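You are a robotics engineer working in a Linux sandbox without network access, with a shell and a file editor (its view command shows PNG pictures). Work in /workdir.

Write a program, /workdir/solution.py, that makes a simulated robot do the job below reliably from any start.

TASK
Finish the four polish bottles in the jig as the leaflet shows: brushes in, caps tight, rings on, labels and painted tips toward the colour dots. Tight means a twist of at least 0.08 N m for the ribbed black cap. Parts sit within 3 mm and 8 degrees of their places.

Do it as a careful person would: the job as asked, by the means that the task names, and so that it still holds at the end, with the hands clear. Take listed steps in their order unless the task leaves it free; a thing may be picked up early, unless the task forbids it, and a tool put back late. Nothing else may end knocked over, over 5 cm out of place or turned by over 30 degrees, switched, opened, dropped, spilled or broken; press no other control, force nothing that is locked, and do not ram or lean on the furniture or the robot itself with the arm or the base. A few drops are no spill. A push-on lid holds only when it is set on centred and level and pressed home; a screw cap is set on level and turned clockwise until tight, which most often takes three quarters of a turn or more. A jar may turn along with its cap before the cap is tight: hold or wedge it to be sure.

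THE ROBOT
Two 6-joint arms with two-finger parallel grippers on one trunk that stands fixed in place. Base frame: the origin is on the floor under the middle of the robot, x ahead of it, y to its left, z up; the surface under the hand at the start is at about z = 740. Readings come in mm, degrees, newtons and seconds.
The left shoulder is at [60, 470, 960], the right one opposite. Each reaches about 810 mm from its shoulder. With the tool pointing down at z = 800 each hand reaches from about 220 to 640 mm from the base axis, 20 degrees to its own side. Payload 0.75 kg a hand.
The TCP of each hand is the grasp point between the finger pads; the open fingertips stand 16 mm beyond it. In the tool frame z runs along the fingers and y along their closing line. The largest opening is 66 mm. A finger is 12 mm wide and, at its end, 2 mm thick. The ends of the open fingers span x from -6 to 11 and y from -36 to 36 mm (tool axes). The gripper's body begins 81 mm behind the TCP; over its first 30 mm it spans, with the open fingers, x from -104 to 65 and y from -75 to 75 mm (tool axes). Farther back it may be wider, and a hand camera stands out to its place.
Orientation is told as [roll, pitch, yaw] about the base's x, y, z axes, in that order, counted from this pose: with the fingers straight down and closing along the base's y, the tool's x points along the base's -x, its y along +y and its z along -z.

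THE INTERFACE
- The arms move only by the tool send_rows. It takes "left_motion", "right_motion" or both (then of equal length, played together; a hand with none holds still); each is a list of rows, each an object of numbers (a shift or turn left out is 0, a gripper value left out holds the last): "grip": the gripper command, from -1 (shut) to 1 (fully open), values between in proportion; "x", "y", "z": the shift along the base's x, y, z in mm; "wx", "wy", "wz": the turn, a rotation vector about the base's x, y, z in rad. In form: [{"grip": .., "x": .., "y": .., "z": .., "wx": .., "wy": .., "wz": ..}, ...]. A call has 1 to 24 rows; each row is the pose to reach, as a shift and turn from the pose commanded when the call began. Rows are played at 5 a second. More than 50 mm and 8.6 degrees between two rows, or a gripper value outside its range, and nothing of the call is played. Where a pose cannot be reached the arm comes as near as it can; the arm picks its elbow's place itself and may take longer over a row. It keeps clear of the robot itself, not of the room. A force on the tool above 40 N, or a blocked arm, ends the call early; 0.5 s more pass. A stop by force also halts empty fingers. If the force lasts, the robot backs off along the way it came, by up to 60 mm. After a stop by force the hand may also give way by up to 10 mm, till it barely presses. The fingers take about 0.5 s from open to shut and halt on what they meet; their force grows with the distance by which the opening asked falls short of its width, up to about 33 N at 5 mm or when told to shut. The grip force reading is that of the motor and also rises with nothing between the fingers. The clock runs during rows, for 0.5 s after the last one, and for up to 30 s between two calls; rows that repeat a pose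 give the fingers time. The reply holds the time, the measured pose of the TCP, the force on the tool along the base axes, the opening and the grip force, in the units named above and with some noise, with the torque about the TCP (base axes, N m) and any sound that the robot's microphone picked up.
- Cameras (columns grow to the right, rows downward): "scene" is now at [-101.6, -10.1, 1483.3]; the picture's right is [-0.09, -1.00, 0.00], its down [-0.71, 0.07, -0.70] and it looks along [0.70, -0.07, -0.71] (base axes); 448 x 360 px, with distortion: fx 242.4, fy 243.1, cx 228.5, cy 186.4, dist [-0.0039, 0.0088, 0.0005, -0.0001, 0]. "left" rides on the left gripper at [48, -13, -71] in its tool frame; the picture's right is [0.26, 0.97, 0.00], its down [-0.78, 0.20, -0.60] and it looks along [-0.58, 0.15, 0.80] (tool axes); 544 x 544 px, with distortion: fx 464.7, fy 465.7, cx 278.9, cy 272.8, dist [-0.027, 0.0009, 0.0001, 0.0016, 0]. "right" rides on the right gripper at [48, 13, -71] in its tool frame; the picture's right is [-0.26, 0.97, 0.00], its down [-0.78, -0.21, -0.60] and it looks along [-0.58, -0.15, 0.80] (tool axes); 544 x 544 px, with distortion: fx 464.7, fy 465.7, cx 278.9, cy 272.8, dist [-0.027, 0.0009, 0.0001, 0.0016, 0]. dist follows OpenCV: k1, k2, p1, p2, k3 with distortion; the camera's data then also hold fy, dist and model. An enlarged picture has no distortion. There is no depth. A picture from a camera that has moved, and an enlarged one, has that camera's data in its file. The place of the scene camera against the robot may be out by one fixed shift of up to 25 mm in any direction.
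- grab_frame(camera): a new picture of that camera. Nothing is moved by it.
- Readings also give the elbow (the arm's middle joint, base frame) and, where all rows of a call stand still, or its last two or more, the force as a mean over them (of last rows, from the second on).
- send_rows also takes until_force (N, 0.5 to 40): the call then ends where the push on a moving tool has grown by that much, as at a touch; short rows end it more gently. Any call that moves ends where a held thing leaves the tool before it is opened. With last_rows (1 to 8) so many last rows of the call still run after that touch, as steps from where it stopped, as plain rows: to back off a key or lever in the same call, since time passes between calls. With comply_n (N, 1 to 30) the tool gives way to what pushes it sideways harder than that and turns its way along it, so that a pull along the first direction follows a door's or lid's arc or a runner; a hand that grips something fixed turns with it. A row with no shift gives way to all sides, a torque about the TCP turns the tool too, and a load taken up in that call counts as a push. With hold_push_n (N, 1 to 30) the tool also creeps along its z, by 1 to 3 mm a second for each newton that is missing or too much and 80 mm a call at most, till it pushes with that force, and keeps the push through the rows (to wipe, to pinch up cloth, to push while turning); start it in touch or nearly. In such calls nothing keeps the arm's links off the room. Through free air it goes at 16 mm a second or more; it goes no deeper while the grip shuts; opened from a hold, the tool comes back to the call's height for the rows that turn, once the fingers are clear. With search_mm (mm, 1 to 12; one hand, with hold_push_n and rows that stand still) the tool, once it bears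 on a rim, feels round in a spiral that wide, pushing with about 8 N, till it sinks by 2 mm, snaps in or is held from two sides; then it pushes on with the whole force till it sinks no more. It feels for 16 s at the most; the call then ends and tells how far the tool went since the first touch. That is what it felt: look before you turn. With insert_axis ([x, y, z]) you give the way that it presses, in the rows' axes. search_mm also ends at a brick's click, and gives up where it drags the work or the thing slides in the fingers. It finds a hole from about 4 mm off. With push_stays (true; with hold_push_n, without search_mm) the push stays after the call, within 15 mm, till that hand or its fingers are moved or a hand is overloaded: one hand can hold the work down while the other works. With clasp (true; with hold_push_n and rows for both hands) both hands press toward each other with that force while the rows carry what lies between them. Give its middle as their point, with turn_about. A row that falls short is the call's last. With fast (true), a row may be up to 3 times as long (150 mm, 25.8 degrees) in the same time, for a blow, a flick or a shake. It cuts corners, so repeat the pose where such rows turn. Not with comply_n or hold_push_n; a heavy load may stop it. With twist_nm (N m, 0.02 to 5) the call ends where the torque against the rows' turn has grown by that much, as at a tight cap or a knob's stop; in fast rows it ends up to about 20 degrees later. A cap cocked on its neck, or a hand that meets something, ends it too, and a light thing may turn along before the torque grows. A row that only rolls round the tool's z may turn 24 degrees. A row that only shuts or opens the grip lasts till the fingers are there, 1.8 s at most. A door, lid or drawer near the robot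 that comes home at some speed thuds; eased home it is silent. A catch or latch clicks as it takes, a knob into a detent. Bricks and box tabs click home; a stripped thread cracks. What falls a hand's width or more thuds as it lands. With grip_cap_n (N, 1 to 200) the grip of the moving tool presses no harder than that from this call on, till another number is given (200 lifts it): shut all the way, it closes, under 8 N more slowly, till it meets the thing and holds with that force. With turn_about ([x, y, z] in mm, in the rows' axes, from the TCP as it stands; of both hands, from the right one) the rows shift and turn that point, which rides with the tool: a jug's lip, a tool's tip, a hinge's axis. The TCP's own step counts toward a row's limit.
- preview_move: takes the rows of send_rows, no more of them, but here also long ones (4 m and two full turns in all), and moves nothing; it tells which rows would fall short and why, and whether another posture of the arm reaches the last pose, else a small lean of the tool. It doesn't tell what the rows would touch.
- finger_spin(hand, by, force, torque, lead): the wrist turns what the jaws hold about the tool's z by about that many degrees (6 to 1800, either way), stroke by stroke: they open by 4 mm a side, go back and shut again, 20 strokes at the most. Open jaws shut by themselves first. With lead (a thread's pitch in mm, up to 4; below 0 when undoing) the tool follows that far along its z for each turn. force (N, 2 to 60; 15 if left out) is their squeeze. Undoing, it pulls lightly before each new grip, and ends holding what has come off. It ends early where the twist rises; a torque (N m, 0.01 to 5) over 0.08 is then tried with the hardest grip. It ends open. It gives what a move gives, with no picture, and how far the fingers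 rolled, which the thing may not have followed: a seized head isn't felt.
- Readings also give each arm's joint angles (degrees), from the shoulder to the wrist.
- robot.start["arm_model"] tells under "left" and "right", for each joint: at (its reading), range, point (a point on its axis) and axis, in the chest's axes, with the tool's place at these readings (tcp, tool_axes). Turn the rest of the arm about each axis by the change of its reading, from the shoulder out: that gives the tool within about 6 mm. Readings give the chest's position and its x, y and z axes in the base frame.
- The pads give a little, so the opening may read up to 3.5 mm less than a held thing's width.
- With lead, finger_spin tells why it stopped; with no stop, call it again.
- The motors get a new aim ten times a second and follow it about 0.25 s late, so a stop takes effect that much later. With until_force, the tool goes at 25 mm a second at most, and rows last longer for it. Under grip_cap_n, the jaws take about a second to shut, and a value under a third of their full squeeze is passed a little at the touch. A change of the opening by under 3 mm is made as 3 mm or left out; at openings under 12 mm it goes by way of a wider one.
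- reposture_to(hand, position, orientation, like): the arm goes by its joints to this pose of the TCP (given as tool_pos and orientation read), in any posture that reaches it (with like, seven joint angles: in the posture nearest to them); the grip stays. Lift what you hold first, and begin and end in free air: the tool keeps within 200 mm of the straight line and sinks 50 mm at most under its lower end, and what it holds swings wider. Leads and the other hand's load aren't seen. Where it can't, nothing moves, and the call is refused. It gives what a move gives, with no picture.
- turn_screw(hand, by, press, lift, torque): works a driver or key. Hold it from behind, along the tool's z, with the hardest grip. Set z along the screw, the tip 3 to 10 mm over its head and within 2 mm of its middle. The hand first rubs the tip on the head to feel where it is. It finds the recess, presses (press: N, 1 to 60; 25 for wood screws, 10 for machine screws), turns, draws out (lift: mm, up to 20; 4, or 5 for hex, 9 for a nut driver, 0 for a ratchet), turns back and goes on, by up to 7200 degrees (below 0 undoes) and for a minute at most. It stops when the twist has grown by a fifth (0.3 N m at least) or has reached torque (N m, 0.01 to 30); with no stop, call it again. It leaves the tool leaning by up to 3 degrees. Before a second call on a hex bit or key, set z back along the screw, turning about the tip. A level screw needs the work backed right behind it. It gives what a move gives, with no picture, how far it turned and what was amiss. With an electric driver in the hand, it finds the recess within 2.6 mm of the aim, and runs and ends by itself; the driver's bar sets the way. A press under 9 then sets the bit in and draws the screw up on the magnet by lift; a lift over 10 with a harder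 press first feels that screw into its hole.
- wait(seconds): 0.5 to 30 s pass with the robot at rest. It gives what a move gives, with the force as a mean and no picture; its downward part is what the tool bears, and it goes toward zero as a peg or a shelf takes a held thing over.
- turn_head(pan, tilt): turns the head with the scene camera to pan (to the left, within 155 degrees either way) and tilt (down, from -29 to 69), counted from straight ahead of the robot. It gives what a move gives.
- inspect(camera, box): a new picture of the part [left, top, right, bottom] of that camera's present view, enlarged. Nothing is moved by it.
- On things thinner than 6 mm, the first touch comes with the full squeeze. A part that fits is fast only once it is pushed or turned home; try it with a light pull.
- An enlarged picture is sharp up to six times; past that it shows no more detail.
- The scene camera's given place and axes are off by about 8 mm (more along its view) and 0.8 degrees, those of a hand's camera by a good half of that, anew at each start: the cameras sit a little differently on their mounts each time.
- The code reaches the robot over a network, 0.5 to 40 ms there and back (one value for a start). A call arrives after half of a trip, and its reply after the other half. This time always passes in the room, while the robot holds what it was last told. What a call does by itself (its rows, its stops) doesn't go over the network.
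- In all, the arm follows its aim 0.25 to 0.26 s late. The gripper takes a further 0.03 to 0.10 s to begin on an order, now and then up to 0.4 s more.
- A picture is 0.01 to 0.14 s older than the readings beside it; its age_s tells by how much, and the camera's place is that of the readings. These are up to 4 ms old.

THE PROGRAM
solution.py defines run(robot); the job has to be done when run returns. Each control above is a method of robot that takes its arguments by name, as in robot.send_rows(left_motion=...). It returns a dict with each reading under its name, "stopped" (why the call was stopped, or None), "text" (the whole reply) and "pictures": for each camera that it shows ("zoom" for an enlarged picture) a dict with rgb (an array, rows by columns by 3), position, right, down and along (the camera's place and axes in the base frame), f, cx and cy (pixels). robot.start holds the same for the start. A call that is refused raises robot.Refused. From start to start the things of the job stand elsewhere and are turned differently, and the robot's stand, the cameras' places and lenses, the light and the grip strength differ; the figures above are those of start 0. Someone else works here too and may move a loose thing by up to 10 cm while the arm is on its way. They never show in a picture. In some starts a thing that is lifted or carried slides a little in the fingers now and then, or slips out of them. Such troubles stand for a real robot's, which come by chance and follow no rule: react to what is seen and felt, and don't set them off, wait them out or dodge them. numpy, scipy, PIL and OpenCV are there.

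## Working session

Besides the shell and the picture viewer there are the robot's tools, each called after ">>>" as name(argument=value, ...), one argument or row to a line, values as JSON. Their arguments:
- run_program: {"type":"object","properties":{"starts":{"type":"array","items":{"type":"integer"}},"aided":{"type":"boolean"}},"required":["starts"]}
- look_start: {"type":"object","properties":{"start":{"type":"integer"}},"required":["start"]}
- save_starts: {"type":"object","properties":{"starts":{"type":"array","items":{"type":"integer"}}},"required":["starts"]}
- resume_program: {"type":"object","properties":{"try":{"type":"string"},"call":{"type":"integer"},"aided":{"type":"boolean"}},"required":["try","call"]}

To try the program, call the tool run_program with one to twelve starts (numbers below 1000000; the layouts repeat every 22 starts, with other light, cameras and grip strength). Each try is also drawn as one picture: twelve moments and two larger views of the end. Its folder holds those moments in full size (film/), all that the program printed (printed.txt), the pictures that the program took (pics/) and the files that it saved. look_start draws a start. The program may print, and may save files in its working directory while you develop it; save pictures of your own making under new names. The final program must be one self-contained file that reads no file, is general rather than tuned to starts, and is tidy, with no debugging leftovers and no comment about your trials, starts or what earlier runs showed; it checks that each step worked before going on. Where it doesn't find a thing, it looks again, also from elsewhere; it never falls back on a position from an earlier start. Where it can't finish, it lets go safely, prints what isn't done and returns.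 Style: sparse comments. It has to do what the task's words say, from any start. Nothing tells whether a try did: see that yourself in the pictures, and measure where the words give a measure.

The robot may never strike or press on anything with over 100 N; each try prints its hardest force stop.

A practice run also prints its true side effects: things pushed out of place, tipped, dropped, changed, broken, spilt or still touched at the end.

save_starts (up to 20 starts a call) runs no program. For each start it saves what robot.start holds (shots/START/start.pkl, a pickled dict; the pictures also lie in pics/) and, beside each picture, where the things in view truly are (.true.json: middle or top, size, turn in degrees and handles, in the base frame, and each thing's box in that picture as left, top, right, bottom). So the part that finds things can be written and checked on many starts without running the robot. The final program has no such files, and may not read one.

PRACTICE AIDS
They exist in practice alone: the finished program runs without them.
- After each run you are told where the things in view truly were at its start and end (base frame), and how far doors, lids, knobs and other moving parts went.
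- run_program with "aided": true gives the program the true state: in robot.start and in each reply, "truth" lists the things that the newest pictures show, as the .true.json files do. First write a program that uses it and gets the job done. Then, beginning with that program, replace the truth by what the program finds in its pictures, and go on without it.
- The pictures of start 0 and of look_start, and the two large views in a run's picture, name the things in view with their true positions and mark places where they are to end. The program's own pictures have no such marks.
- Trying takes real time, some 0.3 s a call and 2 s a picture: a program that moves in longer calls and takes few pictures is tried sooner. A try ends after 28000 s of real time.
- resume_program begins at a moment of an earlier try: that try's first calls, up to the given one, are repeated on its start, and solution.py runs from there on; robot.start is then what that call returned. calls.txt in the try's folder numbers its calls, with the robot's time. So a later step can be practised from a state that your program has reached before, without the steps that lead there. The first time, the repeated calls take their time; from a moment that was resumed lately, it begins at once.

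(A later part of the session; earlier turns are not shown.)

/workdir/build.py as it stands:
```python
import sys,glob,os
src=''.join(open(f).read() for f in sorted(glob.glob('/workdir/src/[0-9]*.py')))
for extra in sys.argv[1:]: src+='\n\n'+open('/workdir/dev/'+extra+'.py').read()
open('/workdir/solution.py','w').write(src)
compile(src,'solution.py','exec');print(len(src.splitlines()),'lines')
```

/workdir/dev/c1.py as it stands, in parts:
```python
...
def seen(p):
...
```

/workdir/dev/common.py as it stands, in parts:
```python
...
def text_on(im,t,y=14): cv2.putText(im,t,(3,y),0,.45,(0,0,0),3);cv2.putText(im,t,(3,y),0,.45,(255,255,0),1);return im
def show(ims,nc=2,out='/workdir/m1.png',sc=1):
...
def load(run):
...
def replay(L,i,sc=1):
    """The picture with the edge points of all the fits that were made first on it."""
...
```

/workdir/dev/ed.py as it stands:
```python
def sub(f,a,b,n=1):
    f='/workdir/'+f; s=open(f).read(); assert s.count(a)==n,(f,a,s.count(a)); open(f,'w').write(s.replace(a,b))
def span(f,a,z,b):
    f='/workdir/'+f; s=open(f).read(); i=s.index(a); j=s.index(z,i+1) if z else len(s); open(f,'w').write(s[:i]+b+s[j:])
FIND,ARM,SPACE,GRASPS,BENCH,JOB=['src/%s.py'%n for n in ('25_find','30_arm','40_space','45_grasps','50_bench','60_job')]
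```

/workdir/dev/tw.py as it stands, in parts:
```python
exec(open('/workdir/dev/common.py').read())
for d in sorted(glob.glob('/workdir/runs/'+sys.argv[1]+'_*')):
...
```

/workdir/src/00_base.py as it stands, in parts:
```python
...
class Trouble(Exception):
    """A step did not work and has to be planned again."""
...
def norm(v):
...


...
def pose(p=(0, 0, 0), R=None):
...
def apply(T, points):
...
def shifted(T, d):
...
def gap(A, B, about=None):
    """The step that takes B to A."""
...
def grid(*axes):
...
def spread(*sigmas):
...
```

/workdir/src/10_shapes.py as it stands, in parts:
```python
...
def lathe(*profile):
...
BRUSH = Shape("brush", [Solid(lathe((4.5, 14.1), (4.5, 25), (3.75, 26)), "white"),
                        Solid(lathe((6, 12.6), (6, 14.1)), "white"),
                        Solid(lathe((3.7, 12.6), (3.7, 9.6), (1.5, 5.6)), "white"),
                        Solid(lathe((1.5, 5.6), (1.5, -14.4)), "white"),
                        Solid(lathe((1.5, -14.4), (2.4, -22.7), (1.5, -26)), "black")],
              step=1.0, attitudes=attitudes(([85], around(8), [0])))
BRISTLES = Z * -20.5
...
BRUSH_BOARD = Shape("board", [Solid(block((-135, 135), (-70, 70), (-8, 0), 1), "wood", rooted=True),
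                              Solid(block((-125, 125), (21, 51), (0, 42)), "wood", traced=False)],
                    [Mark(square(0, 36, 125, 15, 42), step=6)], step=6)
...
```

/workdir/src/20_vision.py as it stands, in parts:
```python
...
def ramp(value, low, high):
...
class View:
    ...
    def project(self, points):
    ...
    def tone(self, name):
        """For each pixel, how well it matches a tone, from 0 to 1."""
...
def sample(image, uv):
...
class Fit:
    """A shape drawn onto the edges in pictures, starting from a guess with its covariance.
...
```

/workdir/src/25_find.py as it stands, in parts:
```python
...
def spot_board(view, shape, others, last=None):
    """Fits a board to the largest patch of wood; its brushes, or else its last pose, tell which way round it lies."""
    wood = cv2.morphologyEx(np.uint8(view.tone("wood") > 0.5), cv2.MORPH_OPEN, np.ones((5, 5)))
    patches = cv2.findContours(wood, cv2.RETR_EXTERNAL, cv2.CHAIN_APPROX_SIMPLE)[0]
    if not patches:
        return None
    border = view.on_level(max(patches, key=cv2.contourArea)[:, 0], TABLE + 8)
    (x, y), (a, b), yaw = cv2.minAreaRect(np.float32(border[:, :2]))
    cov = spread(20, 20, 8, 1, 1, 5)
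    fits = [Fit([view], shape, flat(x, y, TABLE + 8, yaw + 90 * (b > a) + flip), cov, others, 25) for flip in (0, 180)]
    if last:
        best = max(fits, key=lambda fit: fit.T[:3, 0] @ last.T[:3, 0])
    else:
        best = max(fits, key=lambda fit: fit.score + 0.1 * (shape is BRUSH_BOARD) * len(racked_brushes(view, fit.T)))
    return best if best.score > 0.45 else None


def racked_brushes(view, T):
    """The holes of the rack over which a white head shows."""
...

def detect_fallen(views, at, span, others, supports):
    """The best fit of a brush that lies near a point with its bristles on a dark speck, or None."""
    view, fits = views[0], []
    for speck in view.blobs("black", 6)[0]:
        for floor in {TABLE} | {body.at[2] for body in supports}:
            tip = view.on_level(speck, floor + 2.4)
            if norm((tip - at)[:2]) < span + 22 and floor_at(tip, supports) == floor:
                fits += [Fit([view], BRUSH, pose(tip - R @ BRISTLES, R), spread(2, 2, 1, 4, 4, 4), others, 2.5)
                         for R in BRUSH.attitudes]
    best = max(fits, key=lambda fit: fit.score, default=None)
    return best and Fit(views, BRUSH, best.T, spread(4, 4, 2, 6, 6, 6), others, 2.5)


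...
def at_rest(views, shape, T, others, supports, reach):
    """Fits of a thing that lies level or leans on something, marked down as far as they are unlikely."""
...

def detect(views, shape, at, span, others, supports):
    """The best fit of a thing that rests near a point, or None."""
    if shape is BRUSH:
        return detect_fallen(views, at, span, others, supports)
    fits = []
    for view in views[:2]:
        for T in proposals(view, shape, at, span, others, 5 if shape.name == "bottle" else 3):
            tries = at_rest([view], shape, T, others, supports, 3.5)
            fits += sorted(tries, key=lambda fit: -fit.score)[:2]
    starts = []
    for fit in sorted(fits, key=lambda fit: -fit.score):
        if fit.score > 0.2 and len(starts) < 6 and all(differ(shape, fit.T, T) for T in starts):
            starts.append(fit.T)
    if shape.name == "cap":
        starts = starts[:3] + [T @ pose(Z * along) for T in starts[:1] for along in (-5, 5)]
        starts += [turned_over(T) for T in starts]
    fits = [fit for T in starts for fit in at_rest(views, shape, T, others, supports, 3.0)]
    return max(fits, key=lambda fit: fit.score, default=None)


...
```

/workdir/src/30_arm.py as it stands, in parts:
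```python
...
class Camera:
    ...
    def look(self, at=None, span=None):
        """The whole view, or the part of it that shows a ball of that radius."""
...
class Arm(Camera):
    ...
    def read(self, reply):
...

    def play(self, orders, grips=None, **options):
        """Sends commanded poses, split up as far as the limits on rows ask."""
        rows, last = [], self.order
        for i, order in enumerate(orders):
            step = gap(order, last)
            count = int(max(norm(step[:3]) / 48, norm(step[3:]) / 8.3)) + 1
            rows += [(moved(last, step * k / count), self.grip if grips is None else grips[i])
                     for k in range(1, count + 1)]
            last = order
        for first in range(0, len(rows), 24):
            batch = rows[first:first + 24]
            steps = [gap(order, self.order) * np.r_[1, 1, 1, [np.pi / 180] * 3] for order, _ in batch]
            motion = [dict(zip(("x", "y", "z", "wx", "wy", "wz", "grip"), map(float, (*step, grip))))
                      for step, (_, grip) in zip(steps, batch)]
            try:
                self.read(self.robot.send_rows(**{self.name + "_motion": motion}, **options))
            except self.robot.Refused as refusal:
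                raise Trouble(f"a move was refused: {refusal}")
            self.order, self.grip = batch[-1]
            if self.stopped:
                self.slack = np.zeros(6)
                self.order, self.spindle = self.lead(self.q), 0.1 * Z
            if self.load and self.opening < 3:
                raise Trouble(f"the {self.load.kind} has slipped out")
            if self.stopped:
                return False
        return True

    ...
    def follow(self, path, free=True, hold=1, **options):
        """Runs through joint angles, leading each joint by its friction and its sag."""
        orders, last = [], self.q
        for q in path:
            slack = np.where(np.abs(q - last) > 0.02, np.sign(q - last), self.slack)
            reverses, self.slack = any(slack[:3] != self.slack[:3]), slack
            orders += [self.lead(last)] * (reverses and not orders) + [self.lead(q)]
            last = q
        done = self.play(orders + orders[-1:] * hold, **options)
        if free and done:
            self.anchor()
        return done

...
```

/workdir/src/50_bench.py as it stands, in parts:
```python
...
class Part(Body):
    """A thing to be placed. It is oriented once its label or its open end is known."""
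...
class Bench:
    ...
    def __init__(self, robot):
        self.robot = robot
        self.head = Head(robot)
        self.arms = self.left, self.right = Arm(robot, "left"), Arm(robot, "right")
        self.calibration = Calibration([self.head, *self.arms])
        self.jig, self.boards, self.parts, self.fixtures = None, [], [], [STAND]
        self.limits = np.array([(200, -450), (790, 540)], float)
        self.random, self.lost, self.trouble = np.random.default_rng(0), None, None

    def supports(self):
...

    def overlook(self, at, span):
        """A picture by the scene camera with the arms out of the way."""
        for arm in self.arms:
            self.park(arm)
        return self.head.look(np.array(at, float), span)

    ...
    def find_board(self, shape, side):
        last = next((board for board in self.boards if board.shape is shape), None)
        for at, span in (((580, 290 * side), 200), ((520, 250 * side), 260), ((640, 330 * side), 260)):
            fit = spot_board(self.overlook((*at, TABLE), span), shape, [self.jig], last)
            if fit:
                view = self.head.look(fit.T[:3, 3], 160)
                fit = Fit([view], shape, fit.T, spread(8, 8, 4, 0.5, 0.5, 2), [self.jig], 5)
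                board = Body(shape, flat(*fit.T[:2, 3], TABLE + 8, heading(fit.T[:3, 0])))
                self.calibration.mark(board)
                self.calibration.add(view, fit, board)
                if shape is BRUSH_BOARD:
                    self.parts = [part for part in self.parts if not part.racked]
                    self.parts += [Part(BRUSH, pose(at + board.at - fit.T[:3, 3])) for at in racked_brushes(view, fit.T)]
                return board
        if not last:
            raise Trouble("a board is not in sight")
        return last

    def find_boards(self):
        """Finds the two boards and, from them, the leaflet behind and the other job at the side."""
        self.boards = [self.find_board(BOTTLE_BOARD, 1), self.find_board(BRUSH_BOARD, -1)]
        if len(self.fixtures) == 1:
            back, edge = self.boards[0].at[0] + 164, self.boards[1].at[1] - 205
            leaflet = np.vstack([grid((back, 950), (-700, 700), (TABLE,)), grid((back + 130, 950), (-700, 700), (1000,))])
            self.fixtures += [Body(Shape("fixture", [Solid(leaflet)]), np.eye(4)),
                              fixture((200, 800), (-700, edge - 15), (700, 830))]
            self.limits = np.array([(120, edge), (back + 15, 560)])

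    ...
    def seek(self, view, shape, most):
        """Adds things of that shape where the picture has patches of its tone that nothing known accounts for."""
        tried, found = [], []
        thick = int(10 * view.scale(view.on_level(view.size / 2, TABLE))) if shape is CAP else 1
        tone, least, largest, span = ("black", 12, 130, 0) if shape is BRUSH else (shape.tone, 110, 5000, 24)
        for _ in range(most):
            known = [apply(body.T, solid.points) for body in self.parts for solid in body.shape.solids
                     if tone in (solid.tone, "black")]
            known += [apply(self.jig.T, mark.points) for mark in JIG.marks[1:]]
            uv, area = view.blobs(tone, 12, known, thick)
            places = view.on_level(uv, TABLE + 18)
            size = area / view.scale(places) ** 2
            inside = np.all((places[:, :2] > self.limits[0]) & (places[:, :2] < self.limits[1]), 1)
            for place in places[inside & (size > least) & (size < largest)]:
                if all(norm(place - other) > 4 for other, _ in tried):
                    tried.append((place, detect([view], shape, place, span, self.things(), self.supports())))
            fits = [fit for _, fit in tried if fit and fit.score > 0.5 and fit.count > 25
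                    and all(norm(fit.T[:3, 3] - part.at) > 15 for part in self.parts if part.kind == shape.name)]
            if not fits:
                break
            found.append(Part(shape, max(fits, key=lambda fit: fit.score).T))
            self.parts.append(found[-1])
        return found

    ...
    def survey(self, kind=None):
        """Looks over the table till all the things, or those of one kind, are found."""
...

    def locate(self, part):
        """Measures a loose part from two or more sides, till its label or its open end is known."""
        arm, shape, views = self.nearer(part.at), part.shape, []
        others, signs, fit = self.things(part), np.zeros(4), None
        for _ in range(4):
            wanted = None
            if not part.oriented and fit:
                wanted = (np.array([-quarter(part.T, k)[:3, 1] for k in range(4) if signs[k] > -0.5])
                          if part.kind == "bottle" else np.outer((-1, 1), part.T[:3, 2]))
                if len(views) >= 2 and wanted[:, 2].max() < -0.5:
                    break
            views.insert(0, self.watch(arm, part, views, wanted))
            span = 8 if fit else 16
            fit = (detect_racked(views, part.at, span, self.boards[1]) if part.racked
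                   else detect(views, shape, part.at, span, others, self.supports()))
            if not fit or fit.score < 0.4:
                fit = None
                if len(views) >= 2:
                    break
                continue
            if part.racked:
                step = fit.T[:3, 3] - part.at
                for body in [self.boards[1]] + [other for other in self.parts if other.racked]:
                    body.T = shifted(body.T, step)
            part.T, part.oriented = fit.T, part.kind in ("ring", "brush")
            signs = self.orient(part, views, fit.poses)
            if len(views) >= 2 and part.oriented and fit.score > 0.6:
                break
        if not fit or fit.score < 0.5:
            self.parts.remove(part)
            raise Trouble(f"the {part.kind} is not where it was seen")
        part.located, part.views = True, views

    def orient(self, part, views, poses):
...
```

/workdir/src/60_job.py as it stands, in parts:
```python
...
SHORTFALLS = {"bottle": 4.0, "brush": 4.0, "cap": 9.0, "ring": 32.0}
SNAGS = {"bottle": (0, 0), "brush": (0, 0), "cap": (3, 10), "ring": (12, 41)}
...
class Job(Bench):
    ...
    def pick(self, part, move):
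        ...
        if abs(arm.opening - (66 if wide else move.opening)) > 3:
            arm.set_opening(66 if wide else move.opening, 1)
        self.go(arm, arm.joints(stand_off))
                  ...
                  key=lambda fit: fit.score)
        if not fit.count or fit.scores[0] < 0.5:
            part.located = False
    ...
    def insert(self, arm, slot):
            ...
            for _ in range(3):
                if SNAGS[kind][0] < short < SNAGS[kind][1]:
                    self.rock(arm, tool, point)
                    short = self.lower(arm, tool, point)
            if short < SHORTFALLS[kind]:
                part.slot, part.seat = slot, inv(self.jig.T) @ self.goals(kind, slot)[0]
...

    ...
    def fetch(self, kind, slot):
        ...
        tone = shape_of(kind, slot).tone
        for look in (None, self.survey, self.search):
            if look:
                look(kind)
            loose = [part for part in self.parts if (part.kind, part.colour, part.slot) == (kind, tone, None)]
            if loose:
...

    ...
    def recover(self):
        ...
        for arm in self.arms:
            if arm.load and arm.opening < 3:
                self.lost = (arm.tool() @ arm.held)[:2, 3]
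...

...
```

View /workdir/m1.png

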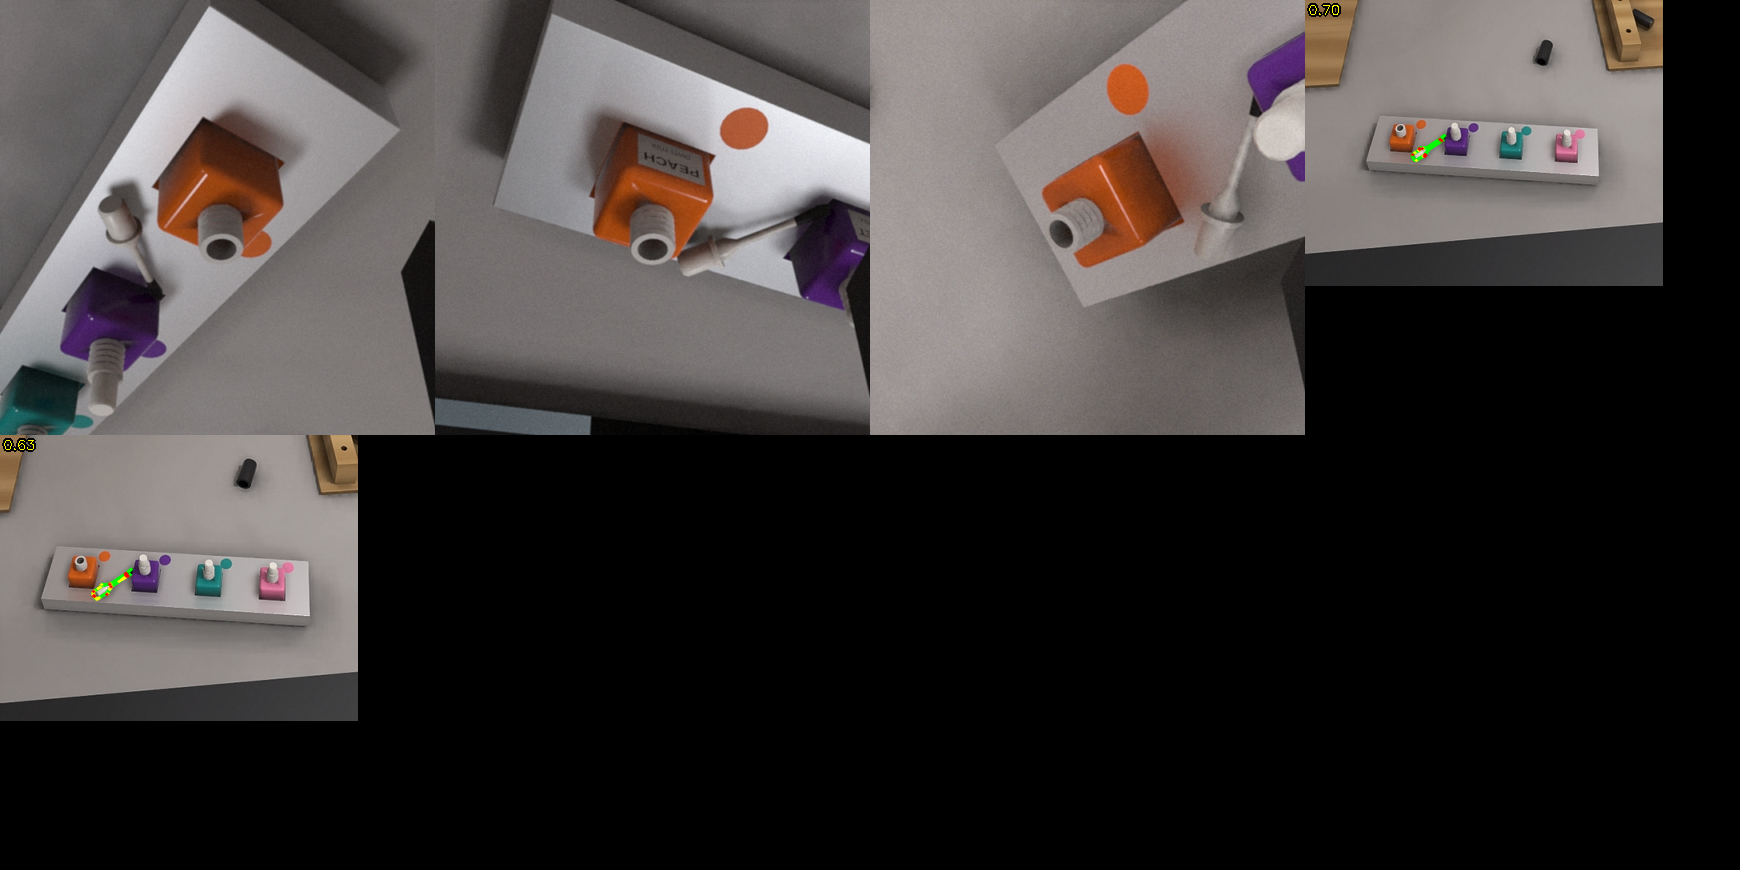

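```bash
cd /workdir && cat > /tmp/e.py <<'E'
exec(open('/workdir/dev/ed.py').read())
sub(FIND,'def detect_fallen(views, at, span, others, supports):','def detect_fallen(views, at, span, others, supports, last):')
sub(FIND,'''    best = max(fits, key=lambda fit: fit.score, default=None)
    return best and Fit(views, BRUSH, best.T, spread(4, 4, 2, 6, 6, 6), others, 2.5)
''','''    starts = [fit.T for fit in sorted(fits, key=lambda fit: -fit.score)[:2]]
    starts += [shifted(T, d) for T in last for d in grid((-4, 0, 4), (-4, 0, 4), [0])]
    fits = [Fit(views, BRUSH, T, spread(4, 4, 2, 6, 6, 6), others, 2.5) for T in starts]
    return max(fits, key=lambda fit: fit.score, default=None)
''')
sub(FIND,'def detect(views, shape, at, span, others, supports):\n    """The best fit of a thing that rests near a point, or None."""','def detect(views, shape, at, span, others, supports, last=()):\n    """The best fit of a thing that rests near a point or in one of its last poses, or None."""')
sub(FIND,'return detect_fallen(views, at, span, others, supports)','return detect_fallen(views, at, span, others, supports, last)')
sub(FIND,'fits = [fit for T in starts for fit in at_rest(','fits = [fit for T in starts + list(last) for fit in at_rest(')
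sub(BENCH,'others, self.supports()))\n            if not fit or','others, self.supports(), [part.T]))\n            if not fit or')
E
python3 /tmp/e.py && python3 build.py log trace && echo "033_start13 681" > dev/resume.txt; ls runs/033_start13/state_681.pkl; tail -3 runs/033_start13/calls.txt
```

```text
2405 lines
runs/033_start13/state_681.pkl
1694 2689.5 s send_rows
1695 2689.5 s inspect
1696 2694.4 s send_rows
```

>>> resume_program(
  try="033_start13",
  call=681,
  aided=true,
)

```text
start 13: the program ran to its end; ended at 2676 s after 949 calls; force stops 0; side effects: none; picture: runs/034_start13/film.png
truly, at the start (base frame, mm): capping jig middle [524.0, 127.0, 752.0], turned -9.0 degrees; square pink bottle middle [584.0, 202.0, 754.0], turned 125.0 degrees; pink swatch ring middle [542.0, 348.0, 753.0], turned -90.0 degrees; square teal bottle middle [538.0, 288.0, 772.0], turned 167.0 degrees; bottle brush middle [543.0, -209.0, 778.0], turned -90.0 degrees; teal swatch ring middle [717.0, 377.0, 751.0], turned 170.0 degrees; square purple bottle middle [682.0, 202.0, 754.0], turned -84.0 degrees; bottle brush middle [609.0, -209.0, 778.0], turned -90.0 degrees; purple swatch ring middle [645.0, 363.0, 753.0], turned -40.0 degrees; square orange bottle middle [499.0, 219.0, 768.0], turned 140.0 degrees; bottle brush middle [675.0, -209.0, 778.0], turned -90.0 degrees; orange swatch ring middle [569.0, 396.0, 750.0], turned -89.0 degrees; ribbed black cap middle [477.0, -79.0, 750.0], turned 69.0 degrees; ribbed black cap middle [523.0, -243.0, 758.0], turned 173.0 degrees; ribbed black cap middle [509.0, -295.0, 758.0], turned 45.0 degrees; ribbed black cap middle [675.0, -281.0, 766.0], turned -90.0 degrees
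truly, at the end (base frame, mm): capping jig middle [322.0, 17.0, 752.0], turned 81.0 degrees; square pink bottle middle [303.0, -89.0, 773.0], turned 81.0 degrees; pink swatch ring middle [314.0, -90.0, 790.0], turned 81.0 degrees; square teal bottle middle [314.0, -18.0, 773.0], turned 81.0 degrees; teal swatch ring middle [324.0, -19.0, 790.0], turned 81.0 degrees; square purple bottle middle [324.0, 53.0, 773.0], turned 82.0 degrees; purple swatch ring middle [335.0, 51.0, 790.0], turned 82.0 degrees; square orange bottle middle [335.0, 123.0, 773.0], turned 81.0 degrees; bottle brush middle [334.0, 123.0, 785.0], turned 176.0 degrees; orange swatch ring middle [571.0, 394.0, 745.0], turned -84.0 degrees; ribbed black cap middle [324.0, 53.0, 803.0], turned 123.0 degrees; ribbed black cap middle [314.0, -18.0, 803.0], turned -54.0 degrees; ribbed black cap middle [303.0, -89.0, 803.0], turned -38.0 degrees; ribbed black cap middle [673.0, -281.0, 766.0], turned -90.0 degrees; black powder jar middle [446.0, -490.0, 761.0], turned -90.0 degrees; purple powder jar middle [446.0, -555.0, 761.0], turned -90.0 degrees
Not done (the ring does not sit right): brush of the orange place, cap of the orange place, ring of the orange place.
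```

```bash
cd /workdir && N=75 W=185 ./ln 034_start13 681 1130 | grep -v "find_jig"
```

```text
[681 1117s v0] == <lambda> [] real 345
[681 1117s v0] == bring_jig [] real 345
[694 1144s v7] find_boards (593.8,310.9,748.0) yaw -1 tilt 0.0 | (577.2,-241.4,748.0) yaw -0 tilt 0.0 racked 0
[695 1144s v8] survey missing []
[695 1144s v8] TROUBLE advance ['brush', 3] the brush does not show in its place
[701 1160s v12] TROUBLE advance ['brush', 3] the brush is not where it was seen
[708 1166s v18] find_boards (594.2,311.1,748.0) yaw -1 tilt 0.0 | (575.3,-241.2,748.0) yaw -0 tilt 0.0 racked 0
[709 1166s v19] survey missing []
[718 1199s v23] locate whi-brush (326.4,85.2,768.6) yaw 128 tilt 83.5 views 4 oriented True [([323.0, 86.0, 769.0], 43.0, 84)]
[718 1199s v23] plan whi-brush left final True cost 13.3 w 9.0 open 17 tilt 25/63 to (338.5,124.1,784.4) yaw -99 tilt 0.0
[720 1204s v24] TROUBLE advance ['brush', 3] the brush has moved
[733 1237s v30] locate whi-brush (325.3,86.0,768.7) yaw 129 tilt 83.6 views 4 oriented True [([323.0, 86.0, 769.0], 43.0, 84)]
[733 1237s v30] plan whi-brush left final True cost 13.3 w 9.0 open 17 tilt 21/63 to (338.6,124.1,784.4) yaw -114 tilt 0.0
[744 1258s v31] pick whi-brush (326.5,85.5,768.9) yaw 118 tilt 83.6 opening 9.9 held [ 4.56 -0. 0.36]
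[747 1264s v32] sight_load 0.65 n51 [ 0.8 0.7 -2.8 -2.1 3.2 -3.7] 
[756 1276s v32] stopped: stopped in row 2 (left hand): the held thing left the tool; the commanded pose is now the measured one
[756 1276s v32] TROUBLE advance ['brush', 3] the brush has slipped out
[764 1282s v38] find_boards (594.1,311.1,748.0) yaw -1 tilt 0.0 | (575.0,-241.0,748.0) yaw -0 tilt 0.0 racked 0
[772 1282s v46] survey missing []
[778 1310s v48] TROUBLE advance ['brush', 3] the brush is not where it was seen
[786 1331s v54] find_boards (594.1,311.1,748.0) yaw -1 tilt 0.0 | (575.2,-241.0,748.0) yaw -0 tilt 0.0 racked 0
[795 1331s v63] survey missing [('brush', 'white', 1)]
[802 1361s v66] search missing []
[806 1371s v68] TROUBLE advance ['brush', 3] the brush is not where it was seen
[813 1375s v74] find_boards (594.3,311.2,748.0) yaw -1 tilt 0.0 | (579.1,-241.6,748.0) yaw -0 tilt 0.0 racked 0
[816 1375s v77] survey missing []
[820 1410s v79] TROUBLE advance ['brush', 3] the brush is not where it was seen
[827 1418s v85] find_boards (594.3,311.2,748.0) yaw -1 tilt 0.0 | (587.3,-245.9,748.0) yaw -0 tilt 0.0 racked 0
[830 1418s v88] survey missing []
[834 1450s v90] TROUBLE advance ['brush', 3] the brush is not where it was seen
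[842 1461s v96] find_boards (594.5,311.2,748.0) yaw -1 tilt 0.0 | (578.6,-241.6,748.0) yaw -0 tilt 0.0 racked 0
[845 1461s v99] survey missing []
[849 1487s v101] TROUBLE advance ['brush', 3] the brush is not where it was seen
[857 1498s v107] find_boards (594.6,311.3,748.0) yaw -1 tilt 0.0 | (578.1,-241.5,748.0) yaw -0 tilt 0.0 racked 0
[860 1498s v110] survey missing []
[864 1524s v112] TROUBLE advance ['brush', 3] the brush is not where it was seen
[872 1534s v118] find_boards (594.5,311.2,748.0) yaw -1 tilt 0.0 | (575.5,-241.0,748.0) yaw -0 tilt 0.0 racked 0
[880 1534s v126] survey missing []
[885 1594s v128] TROUBLE advance ['brush', 3] the brush is not where it was seen
[893 1605s v134] find_boards (594.5,311.2,748.0) yaw -1 tilt 0.0 | (575.5,-241.0,748.0) yaw -0 tilt 0.0 racked 0
[901 1605s v142] survey missing []
[905 1639s v144] TROUBLE advance ['brush', 3] the brush is not where it was seen
[912 1657s v148] locate bla-cap (510.9,-296.7,758.9) yaw 165 tilt 90.3 views 2 oriented True [([507.0, -297.0, 758.0], -110.0, 90)]
[912 1657s v148] plan bla-cap right final True cost 5.9 w 19.8 open 36 tilt 27/63 to (306.3,-89.4,811.0) yaw 126 tilt 0.0
[918 1669s v149] settle 2 [ 1. -0.9 1.8 0.5 -0.4 -0.3]
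[921 1673s v149] pick bla-cap (510.7,-296.7,758.8) yaw 176 tilt 90.5 opening 18.9 held [-0.21 -0. 1.61]
[924 1684s v150] sight_load 0.91 n65 [0.2 0. 0.3 0. 0.1 0.1] 
[936 1698s v150] lower short 0.1 miss [-0.5 -0.9 -0.1 -0.5 -0.3 -0. ] F [-4.6, -7.6, 12.6]
[942 1708s v151] sight_cap height 37.7 truth [([304.0, -89.0, 811.0], -38.0, 0)] jig [([322.0, 17.0, 752.0], 81.0, 0)]
[1050 1840s v151] stroke 0.30 q5 53
[1051 1842s v151] screw 0.30 calls 107 idle [0.09, 0.09, 0.08, 0.11, 0.12] median 0.10 last [0.21, 0.34, 0.41, 0.35, 0.28, 0.26, 0.31, 0.43, 0.13]
[1055 1848s v152] sight_cap height 31.0 truth [([303.0, -89.0, 803.0], -38.0, 0)] jig [([322.0, 17.0, 752.0], 81.0, 0)]
[1059 1856s v154] locate bla-cap (528.2,-244.8,759.3) yaw 42 tilt 90.5 views 2 oriented True [([524.0, -244.0, 758.0], -43.0, 90)]
[1059 1856s v154] plan bla-cap right final True cost 6.0 w 19.8 open 36 tilt 36/54 to (317.6,-17.9,811.0) yaw 142 tilt 0.0
[1067 1870s v155] pick bla-cap (527.4,-244.1,758.7) yaw 27 tilt 90.6 opening 18.9 held [ 0.14 -0. 0.47]
[1070 1876s v156] sight_load 0.92 n62 [ 0.1 0.1 -0. 0.1 -0. 0.3] 
[1080 1890s v156] lower short 5.9 miss [-0.2 -2.4 -5.9 -0.7 -0. -0.1] F [-2.9, -3.7, 7.2]
[1085 1896s v156] rock False
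[1086 1896s v156] lower short 6.0 miss [-1.9 -4. -6. -0.9 0.1 0.3] F [3.7, 3.1, 7.8]
[1090 1901s v156] rock True
[1093 1903s v156] lower short 0.4 miss [-1.8 -1.9 -0.4 0. -0.5 0. ] F [2.9, -2.8, 11.0]
[1099 1913s v157] sight_cap height 37.9 truth [([314.0, -18.0, 811.0], -54.0, 0)] jig [([322.0, 17.0, 752.0], 81.0, 0)]
```

```bash
cd /workdir && cat > /tmp/a.py <<'E'
exec(open('/workdir/dev/common.py').read())
L=load('034_start13');ims=[]
for i,v in enumerate(L['views']):
    fs=[f for f in v.get('fits',[]) if f[0]=='brush']
    if v['tag'] in('overlook','watch') and fs and v['n']<906:
        f=max(fs,key=lambda f:f[3])
        if f[3]>.45: 
            print(i,v['n'],v['cam'],len(f[1]),round(f[3],2),end=' | ')
            if i in (7,19,20,45,65,76,87,125):
                v['fits']=[f];im=replay(L,i,2);c=np.int32(np.clip(f[1].mean(0)*2,170,np.array(im.shape[1::-1])-170));ims.append(text_on(im[c[1]-170:c[1]+170,c[0]-170:c[0]+170].copy(),f'{i} {f[3]:.2f}',30))
show(ims,4)
E
python3 /tmp/a.py; ./sm 034 | tail -5
```

```text
7 695 scene 115 0.6 | 18 709 scene 111 0.64 | 19 711 left 101 0.46 | 20 714 left 112 0.55 | 21 716 left 78 0.59 | 22 718 left 97 0.56 | 26 726 left 90 0.49 | 27 729 left 115 0.53 | 28 731 left 97 0.58 | 29 733 left 96 0.58 | 38 765 scene 12 0.64 | 39 766 scene 11 0.6 | 43 770 scene 10 0.64 | 44 771 scene 16 0.48 | 45 772 scene 57 0.52 | 54 787 scene 12 0.65 | 55 788 scene 12 0.61 | 59 792 scene 18 0.66 | 60 793 scene 14 0.52 | 62 795 scene 17 0.63 | 65 802 left 73 0.53 | 74 814 scene 12 0.63 | 75 815 scene 12 0.56 | 76 816 scene 52 0.55 | 85 828 scene 12 0.62 | 86 829 scene 11 0.56 | 87 830 scene 38 0.52 | 96 843 scene 12 0.64 | 97 844 scene 10 0.56 | 98 845 scene 48 0.54 | 107 858 scene 12 0.62 | 108 859 scene 12 0.56 | 109 860 scene 52 0.54 | 118 873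 scene 12 0.64 | 119 874 scene 12 0.6 | 123 878 scene 13 0.63 | 124 879 scene 14 0.53 | 125 880 scene 58 0.53 | 134 894 scene 12 0.63 | 135 895 scene 13 0.63 | 140 900 scene 13 0.54 | 141 901 scene 56 0.51 | [778 1310s v48] TROUBLE advance ['brush', 3] the brush is not where it was seen
[795 1331s v63] survey missing [('brush', 'white', 1)]
[1262 2134s v166] sight_load 0.87 n60 [ 0.3 -0.4 3.2 0. 6.3 -0.1] SLID 
[1521 2518s v182] TROUBLE advance ['ring', 1] the ring does not sit right
[1630 2676s v194] END real 1357 cpu 286
```

View /workdir/m1.png

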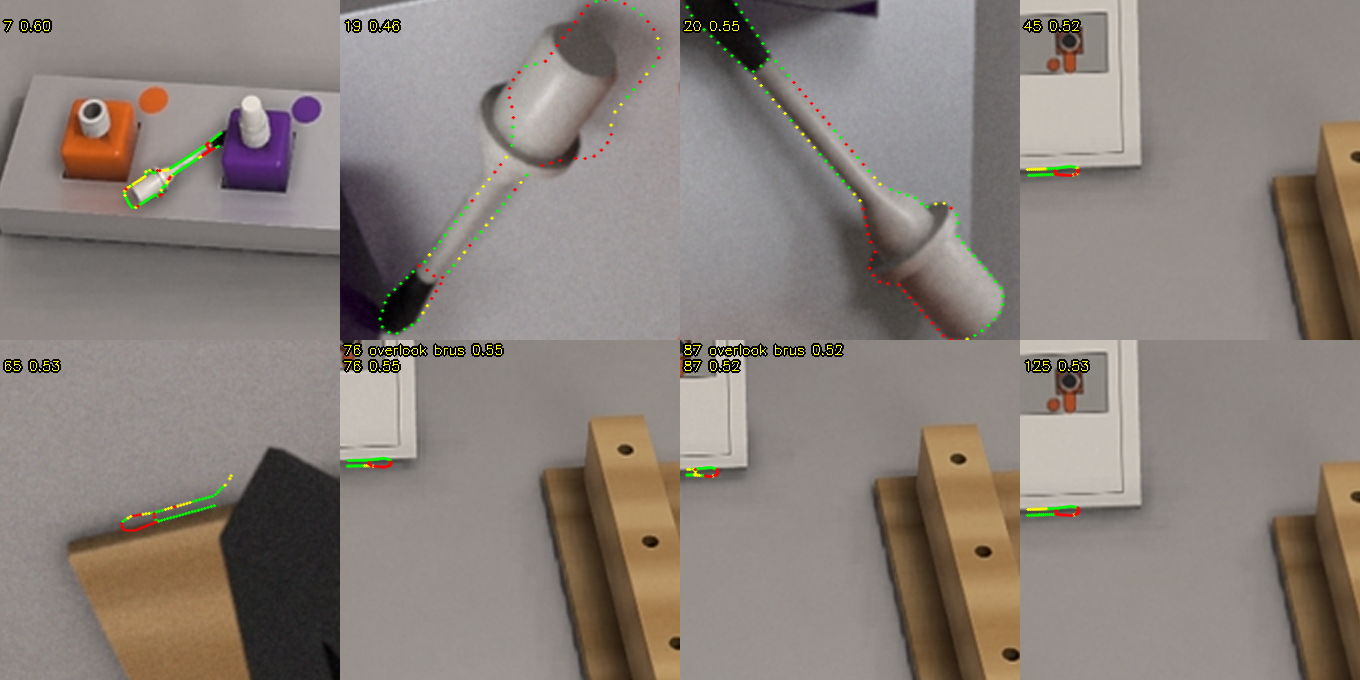

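```bash
cd /workdir && cat > /tmp/e.py <<'E'
exec(open('/workdir/dev/ed.py').read())
sub(FIND,'''    fits = [Fit(views, BRUSH, T, spread(4, 4, 2, 6, 6, 6), others, 2.5) for T in starts]
    return max(fits, key=lambda fit: fit.score, default=None)
''','''    fits = [Fit(views, BRUSH, T, spread(4, 4, 2, 6, 6, 6), others, 2.5) for T in starts]
    for fit in fits:
        bristles = apply(fit.T, BRISTLES + np.outer(range(-3, 4), Z))
        dark = max(sample(seen.tone("black"), seen.project(bristles)[None]).mean() for seen in views)
        fit.score = (fit.score + 0.08) * ramp(dark, 0.1, 0.5) * ramp(fit.count, 45, 75)
    return max(fits, key=lambda fit: fit.score, default=None)
''')
sub(ARM,'''            if self.load and self.opening < 3:
                raise Trouble(f"the {self.load.kind} has slipped out")
            if self.stopped:
                return False
''','''                return False
''')
sub(ARM,'''        if free and done:
''','''        if self.dropped():
            raise Trouble(f"the {self.load.kind} has slipped out")
        if free and done:
''')
sub(ARM,'''    def play(self''','''    def dropped(self):
        return self.load is not None and self.opening < 3

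    def play(self''')
sub(JOB,'if arm.load and arm.opening < 3:','if arm.dropped():')
sub(JOB,'if short < SHORTFALLS[kind]:','if short < SHORTFALLS[kind] or arm.dropped():')
sub(JOB,'if SNAGS[kind][0] < short < SNAGS[kind][1]:','if SNAGS[kind][0] < short < SNAGS[kind][1] and not arm.dropped():')
sub(JOB,'if not fit.count or fit.scores[0] < 0.5:','if not fit.count or fit.scores[0] < (0.4 if part.kind == "brush" else 0.5):')
# phantoms
sub(BENCH,'self.random, self.lost, self.trouble = np.random.default_rng(0), None, None','self.random, self.lost, self.trouble, self.disproved = np.random.default_rng(0), None, None, []')
sub(BENCH,'''                    and all(norm(fit.T[:3, 3] - part.at) > 15 for part in self.parts if part.kind == shape.name)]''','''                    and all(norm(fit.T[:3, 3] - part.at) > 15 for part in self.parts + self.disproved
                            if (part.kind, part.colour) == (shape.name, shape.tone))]''')
sub(BENCH,'''            self.parts.remove(part)
            raise Trouble(f"the {part.kind} is not where it was seen")''','''            self.parts.remove(part)
            self.disproved.append(part)
            self.lost = part.at[:2]
            raise Trouble(f"the {part.kind} is not where it was seen")''')
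sub(JOB,'''        for look in (None, self.survey, self.search):
            if look:
                look(kind)
''','''        for count, look in enumerate((None, self.survey, self.survey, self.search)):
            if look:
                self.disproved *= count == 1
                look(kind)
''')
# boards
sub(BENCH,'''        for at, span in (((580, 290 * side), 200)''','''        if last:
            fit = Fit([self.overlook(last.at, 160)], shape, last.T, spread(4, 4, 2, 0.3, 0.3, 1), [self.jig], 3)
            if fit.score > 0.45 and norm(gap(fit.T, last.T)) < 8:
                return last
        for at, span in (((580, 290 * side), 200)''')
sub(BENCH,'''                if shape is BRUSH_BOARD:
                    self.parts = [part for part in self.parts if not part.racked]
                    self.parts += [Part(BRUSH, pose(at + board.at - fit.T[:3, 3])) for at in racked_brushes(view, fit.T)]
''','')
sub(BENCH,'''        if len(self.fixtures) == 1:
''','''        rack = self.boards[1]
        self.parts = [part for part in self.parts if not part.racked]
        self.parts += [Part(BRUSH, pose(at)) for at in racked_brushes(self.head.look(rack.at, 160), rack.T)]
        if len(self.fixtures) == 1:
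''')
E
python3 /tmp/e.py && sed -n '/^def racked_brushes/,/^def detect_racked/p' src/25_find.py
```

```text
def racked_brushes(view, T):
    """The holes of the rack over which a white head shows."""
    holes = apply(T, RACK_HOLES)
    heads = holes[:, None] + lathe((2.5, 16), (2.5, 22))
    return holes[sample(view.tone("white"), view.project(heads)).mean(1) > 0.3]


def detect_racked(views, at, span, board):
```

```bash
cd /workdir && cat > /tmp/e.py <<'E'
exec(open('/workdir/dev/ed.py').read())
sub(JOB,'''        for count, look in enumerate((None, self.survey, self.survey, self.search)):
            if look:
                self.disproved *= count == 1
                look(kind)
''','''        for look in (None, self.survey, self.search, self.reconsider):
            if look:
                look(kind)
''')
sub(BENCH,'''    def locate(self, part):''','''    def reconsider(self, kind):
        """Looks once more, also at the places where a close look has found nothing."""
        self.disproved = []
        self.survey(kind)

    def locate(self, part):''')
sub(FIND,'''    heads = holes[:, None] + lathe((2.5, 16), (2.5, 22))
    return holes[sample(view.tone("white"), view.project(heads)).mean(1) > 0.3]
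''','''    heads = holes[:, None] + lathe((2.5, 16), (2.5, 22))
    white = [sample(view.tone("white"), view.project(heads + d)).mean(1) for d in grid((-3, 0, 3), (-3, 0, 3), [0])]
    return holes[np.max(white, 0) > 0.5]
''')
E
python3 /tmp/e.py && python3 build.py log trace
```

```text
2424 lines
```

>>> run_program(
  starts=[18,0,2,4],
  aided=true,
)

```text
start 18: the program ran to its end; ended at 1873 s after 1174 calls; force stops 0; side effects: none; picture: runs/035_start18/film.png
truly, at the start (base frame, mm): capping jig middle [593.0, 189.0, 752.0], turned 2.0 degrees; square pink bottle middle [630.0, 441.0, 768.0], turned 135.0 degrees; bottle brush middle [527.0, -159.0, 778.0], turned -90.0 degrees; pink swatch ring middle [551.0, 429.0, 750.0], turned 93.0 degrees; square teal bottle middle [608.0, 334.0, 772.0], turned -121.0 degrees; bottle brush middle [593.0, -159.0, 778.0], turned -90.0 degrees; teal swatch ring middle [659.0, 356.0, 753.0], turned 3.0 degrees; square purple bottle middle [734.0, 281.0, 772.0], turned -21.0 degrees; bottle brush middle [659.0, -159.0, 778.0], turned -90.0 degrees; purple swatch ring middle [530.0, 382.0, 753.0], turned -87.0 degrees; square orange bottle middle [625.0, 277.0, 772.0], turned 97.0 degrees; bottle brush middle [725.0, -159.0, 778.0], turned -90.0 degrees; orange swatch ring middle [530.0, 329.0, 753.0], turned -65.0 degrees; ribbed black cap middle [518.0, -121.0, 757.0], turned 118.0 degrees; ribbed black cap middle [564.0, -251.0, 758.0], turned 156.0 degrees; ribbed black cap middle [465.0, -244.0, 750.0], turned -159.0 degrees
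truly, at the end (base frame, mm): capping jig middle [305.0, -5.0, 752.0], turned 80.0 degrees; square pink bottle middle [284.0, -111.0, 773.0], turned 80.0 degrees; pink swatch ring middle [294.0, -114.0, 790.0], turned 80.0 degrees; square teal bottle middle [295.0, -39.0, 773.0], turned 80.0 degrees; teal swatch ring middle [305.0, -41.0, 790.0], turned 80.0 degrees; square purple bottle middle [308.0, 32.0, 773.0], turned 80.0 degrees; purple swatch ring middle [317.0, 30.0, 790.0], turned 80.0 degrees; square orange bottle middle [321.0, 102.0, 773.0], turned 80.0 degrees; bottle brush middle [321.0, 102.0, 785.0], turned -25.0 degrees; orange swatch ring middle [530.0, 329.0, 753.0], turned -65.0 degrees; ribbed black cap middle [619.0, -5.0, 750.0], turned 55.0 degrees; ribbed black cap middle [295.0, -39.0, 803.0], turned -20.0 degrees; ribbed black cap middle [284.0, -111.0, 803.0], turned 95.0 degrees; ribbed black cap middle [308.0, 32.0, 803.0], turned -101.0 degrees; black powder jar middle [496.0, -440.0, 761.0], turned -90.0 degrees; purple powder jar middle [496.0, -505.0, 761.0], turned -90.0 degrees
Not done (no way to grasp the cap): cap of the orange place, ring of the orange place.

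start 0: the program ran to its end; ended at 2138 s after 1417 calls; force stops 0; side effects: none; picture: runs/035_start0/film.png
truly, at the start (base frame, mm): capping jig middle [527.0, 71.0, 752.0], turned -37.0 degrees; square pink bottle middle [625.0, 238.0, 772.0], turned 152.0 degrees; pink swatch ring middle [542.0, 348.0, 753.0], turned -90.0 degrees; square teal bottle middle [477.0, 272.0, 772.0], turned -90.0 degrees; teal swatch ring middle [713.0, 373.0, 753.0], turned -60.0 degrees; square purple bottle middle [702.0, 277.0, 772.0], turned 101.0 degrees; purple swatch ring middle [476.0, 348.0, 753.0], turned -90.0 degrees; square orange bottle middle [623.0, 296.0, 772.0], turned 150.0 degrees; bottle brush middle [675.0, -209.0, 778.0], turned -90.0 degrees; orange swatch ring middle [538.0, 293.0, 753.0], turned -14.0 degrees; ribbed black cap middle [396.0, -312.0, 750.0], turned -11.0 degrees; ribbed black cap middle [530.0, -243.0, 758.0], turned 138.0 degrees; ribbed black cap middle [432.0, -275.0, 755.0], turned 119.0 degrees; ribbed black cap middle [446.0, -241.0, 758.0], turned -25.0 degrees; bottle board middle [576.0, 310.0, 744.0], turned -90.0 degrees; brush board middle [576.0, -245.0, 765.0], turned -90.0 degrees
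truly, at the end (base frame, mm): capping jig middle [323.0, 16.0, 752.0], turned -73.0 degrees; square pink bottle middle [295.0, 120.0, 773.0], turned -73.0 degrees; pink swatch ring middle [285.0, 117.0, 790.0], turned -73.0 degrees; square teal bottle middle [315.0, 51.0, 773.0], turned -73.0 degrees; teal swatch ring middle [305.0, 48.0, 790.0], turned -71.0 degrees; square purple bottle middle [336.0, -19.0, 773.0], turned -73.0 degrees; purple swatch ring middle [325.0, -23.0, 790.0], turned -73.0 degrees; square orange bottle middle [356.0, -87.0, 773.0], turned -73.0 degrees; orange swatch ring middle [345.0, -90.0, 790.0], turned -73.0 degrees; ribbed black cap middle [295.0, 120.0, 803.0], turned 117.0 degrees; ribbed black cap middle [336.0, -19.0, 803.0], turned -59.0 degrees; ribbed black cap middle [356.0, -87.0, 803.0], turned 9.0 degrees; ribbed black cap middle [315.0, 51.0, 803.0], turned -36.0 degrees; black powder jar middle [446.0, -490.0, 761.0], turned -90.0 degrees; purple powder jar middle [446.0, -555.0, 761.0], turned -90.0 degrees; yellow powder jar middle [511.0, -490.0, 761.0], turned -90.0 degrees
All four bottles are finished.

start 2: the program ran to its end; ended at 2042 s after 1350 calls; force stops 0; side effects: none; picture: runs/035_start2/film.png
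truly, at the start (base frame, mm): capping jig middle [552.0, -5.0, 752.0], turned 156.0 degrees; square pink bottle middle [614.0, 304.0, 772.0], turned -18.0 degrees; pink swatch ring middle [673.0, 313.0, 753.0], turned 88.0 degrees; square teal bottle middle [477.0, 272.0, 772.0], turned -90.0 degrees; bottle brush middle [538.0, -197.0, 778.0], turned -90.0 degrees; teal swatch ring middle [708.0, 381.0, 754.0], turned -9.0 degrees; square purple bottle middle [557.0, 323.0, 772.0], turned -68.0 degrees; bottle brush middle [604.0, -196.0, 778.0], turned -90.0 degrees; purple swatch ring middle [620.0, 365.0, 753.0], turned -82.0 degrees; square orange bottle middle [552.0, 241.0, 772.0], turned 4.0 degrees; bottle brush middle [670.0, -196.0, 778.0], turned -90.0 degrees; orange swatch ring middle [538.0, 385.0, 754.0], turned -14.0 degrees; ribbed black cap middle [491.0, -252.0, 758.0], turned 108.0 degrees; ribbed black cap middle [539.0, -269.0, 766.0], turned -90.0 degrees; ribbed black cap middle [493.0, -395.0, 750.0], turned -85.0 degrees; ribbed black cap middle [416.0, -369.0, 750.0], turned -111.0 degrees
truly, at the end (base frame, mm): capping jig middle [337.0, -2.0, 752.0], turned 110.0 degrees; square pink bottle middle [372.0, -104.0, 773.0], turned 110.0 degrees; pink swatch ring middle [381.0, -100.0, 790.0], turned 111.0 degrees; square teal bottle middle [347.0, -37.0, 773.0], turned 110.0 degrees; teal swatch ring middle [358.0, -34.0, 790.0], turned 110.0 degrees; square purple bottle middle [322.0, 31.0, 773.0], turned 109.0 degrees; purple swatch ring middle [332.0, 35.0, 790.0], turned 110.0 degrees; square orange bottle middle [296.0, 99.0, 773.0], turned 110.0 degrees; orange swatch ring middle [306.0, 103.0, 790.0], turned 111.0 degrees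; ribbed black cap middle [322.0, 31.0, 803.0], turned -26.0 degrees; ribbed black cap middle [296.0, 99.0, 803.0], turned -127.0 degrees; ribbed black cap middle [347.0, -37.0, 803.0], turned 95.0 degrees; ribbed black cap middle [372.0, -104.0, 803.0], turned 152.0 degrees; black powder jar middle [446.0, -490.0, 761.0], turned -90.0 degrees; purple powder jar middle [446.0, -555.0, 761.0], turned -90.0 degrees; yellow powder jar middle [511.0, -490.0, 761.0], turned -90.0 degrees
All four bottles are finished.

start 4: the program ran to its end; ended at 1993 s after 1338 calls; force stops 0; side effects: none; picture: runs/035_start4/film.png
truly, at the start (base frame, mm): capping jig middle [544.0, -64.0, 752.0], turned -171.0 degrees; square pink bottle middle [485.0, 290.0, 772.0], turned -171.0 degrees; pink swatch ring middle [487.0, 231.0, 753.0], turned -11.0 degrees; square teal bottle middle [577.0, 419.0, 754.0], turned -106.0 degrees; bottle brush middle [543.0, -209.0, 778.0], turned -90.0 degrees; teal swatch ring middle [593.0, 310.0, 753.0], turned 27.0 degrees; square purple bottle middle [529.0, 308.0, 772.0], turned -92.0 degrees; bottle brush middle [609.0, -209.0, 778.0], turned -90.0 degrees; purple swatch ring middle [476.0, 348.0, 753.0], turned -90.0 degrees; square orange bottle middle [624.0, 220.0, 768.0], turned 142.0 degrees; bottle brush middle [675.0, -209.0, 778.0], turned -90.0 degrees; orange swatch ring middle [690.0, 277.0, 753.0], turned -25.0 degrees; ribbed black cap middle [495.0, -252.0, 758.0], turned 85.0 degrees; ribbed black cap middle [398.0, -272.0, 750.0], turned -23.0 degrees; ribbed black cap middle [555.0, -324.0, 755.0], turned -59.0 degrees; ribbed black cap middle [675.0, -281.0, 766.0], turned -90.0 degrees
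truly, at the end (base frame, mm): capping jig middle [349.0, -11.0, 752.0], turned -106.0 degrees; square pink bottle middle [381.0, 93.0, 773.0], turned -106.0 degrees; pink swatch ring middle [370.0, 97.0, 790.0], turned -105.0 degrees; square teal bottle middle [361.0, 24.0, 773.0], turned -106.0 degrees; teal swatch ring middle [351.0, 28.0, 790.0], turned -106.0 degrees; square purple bottle middle [343.0, -47.0, 773.0], turned -106.0 degrees; purple swatch ring middle [333.0, -44.0, 790.0], turned -105.0 degrees; square orange bottle middle [323.0, -116.0, 773.0], turned -106.0 degrees; orange swatch ring middle [313.0, -112.0, 790.0], turned -106.0 degrees; ribbed black cap middle [343.0, -47.0, 803.0], turned -51.0 degrees; ribbed black cap middle [361.0, 24.0, 803.0], turned -115.0 degrees; ribbed black cap middle [381.0, 93.0, 803.0], turned -91.0 degrees; ribbed black cap middle [323.0, -116.0, 803.0], turned 164.0 degrees; black powder jar middle [446.0, -490.0, 761.0], turned -90.0 degrees; purple powder jar middle [446.0, -555.0, 761.0], turned -90.0 degrees; yellow powder jar middle [511.0, -490.0, 761.0], turned -90.0 degrees
All four bottles are finished.
```

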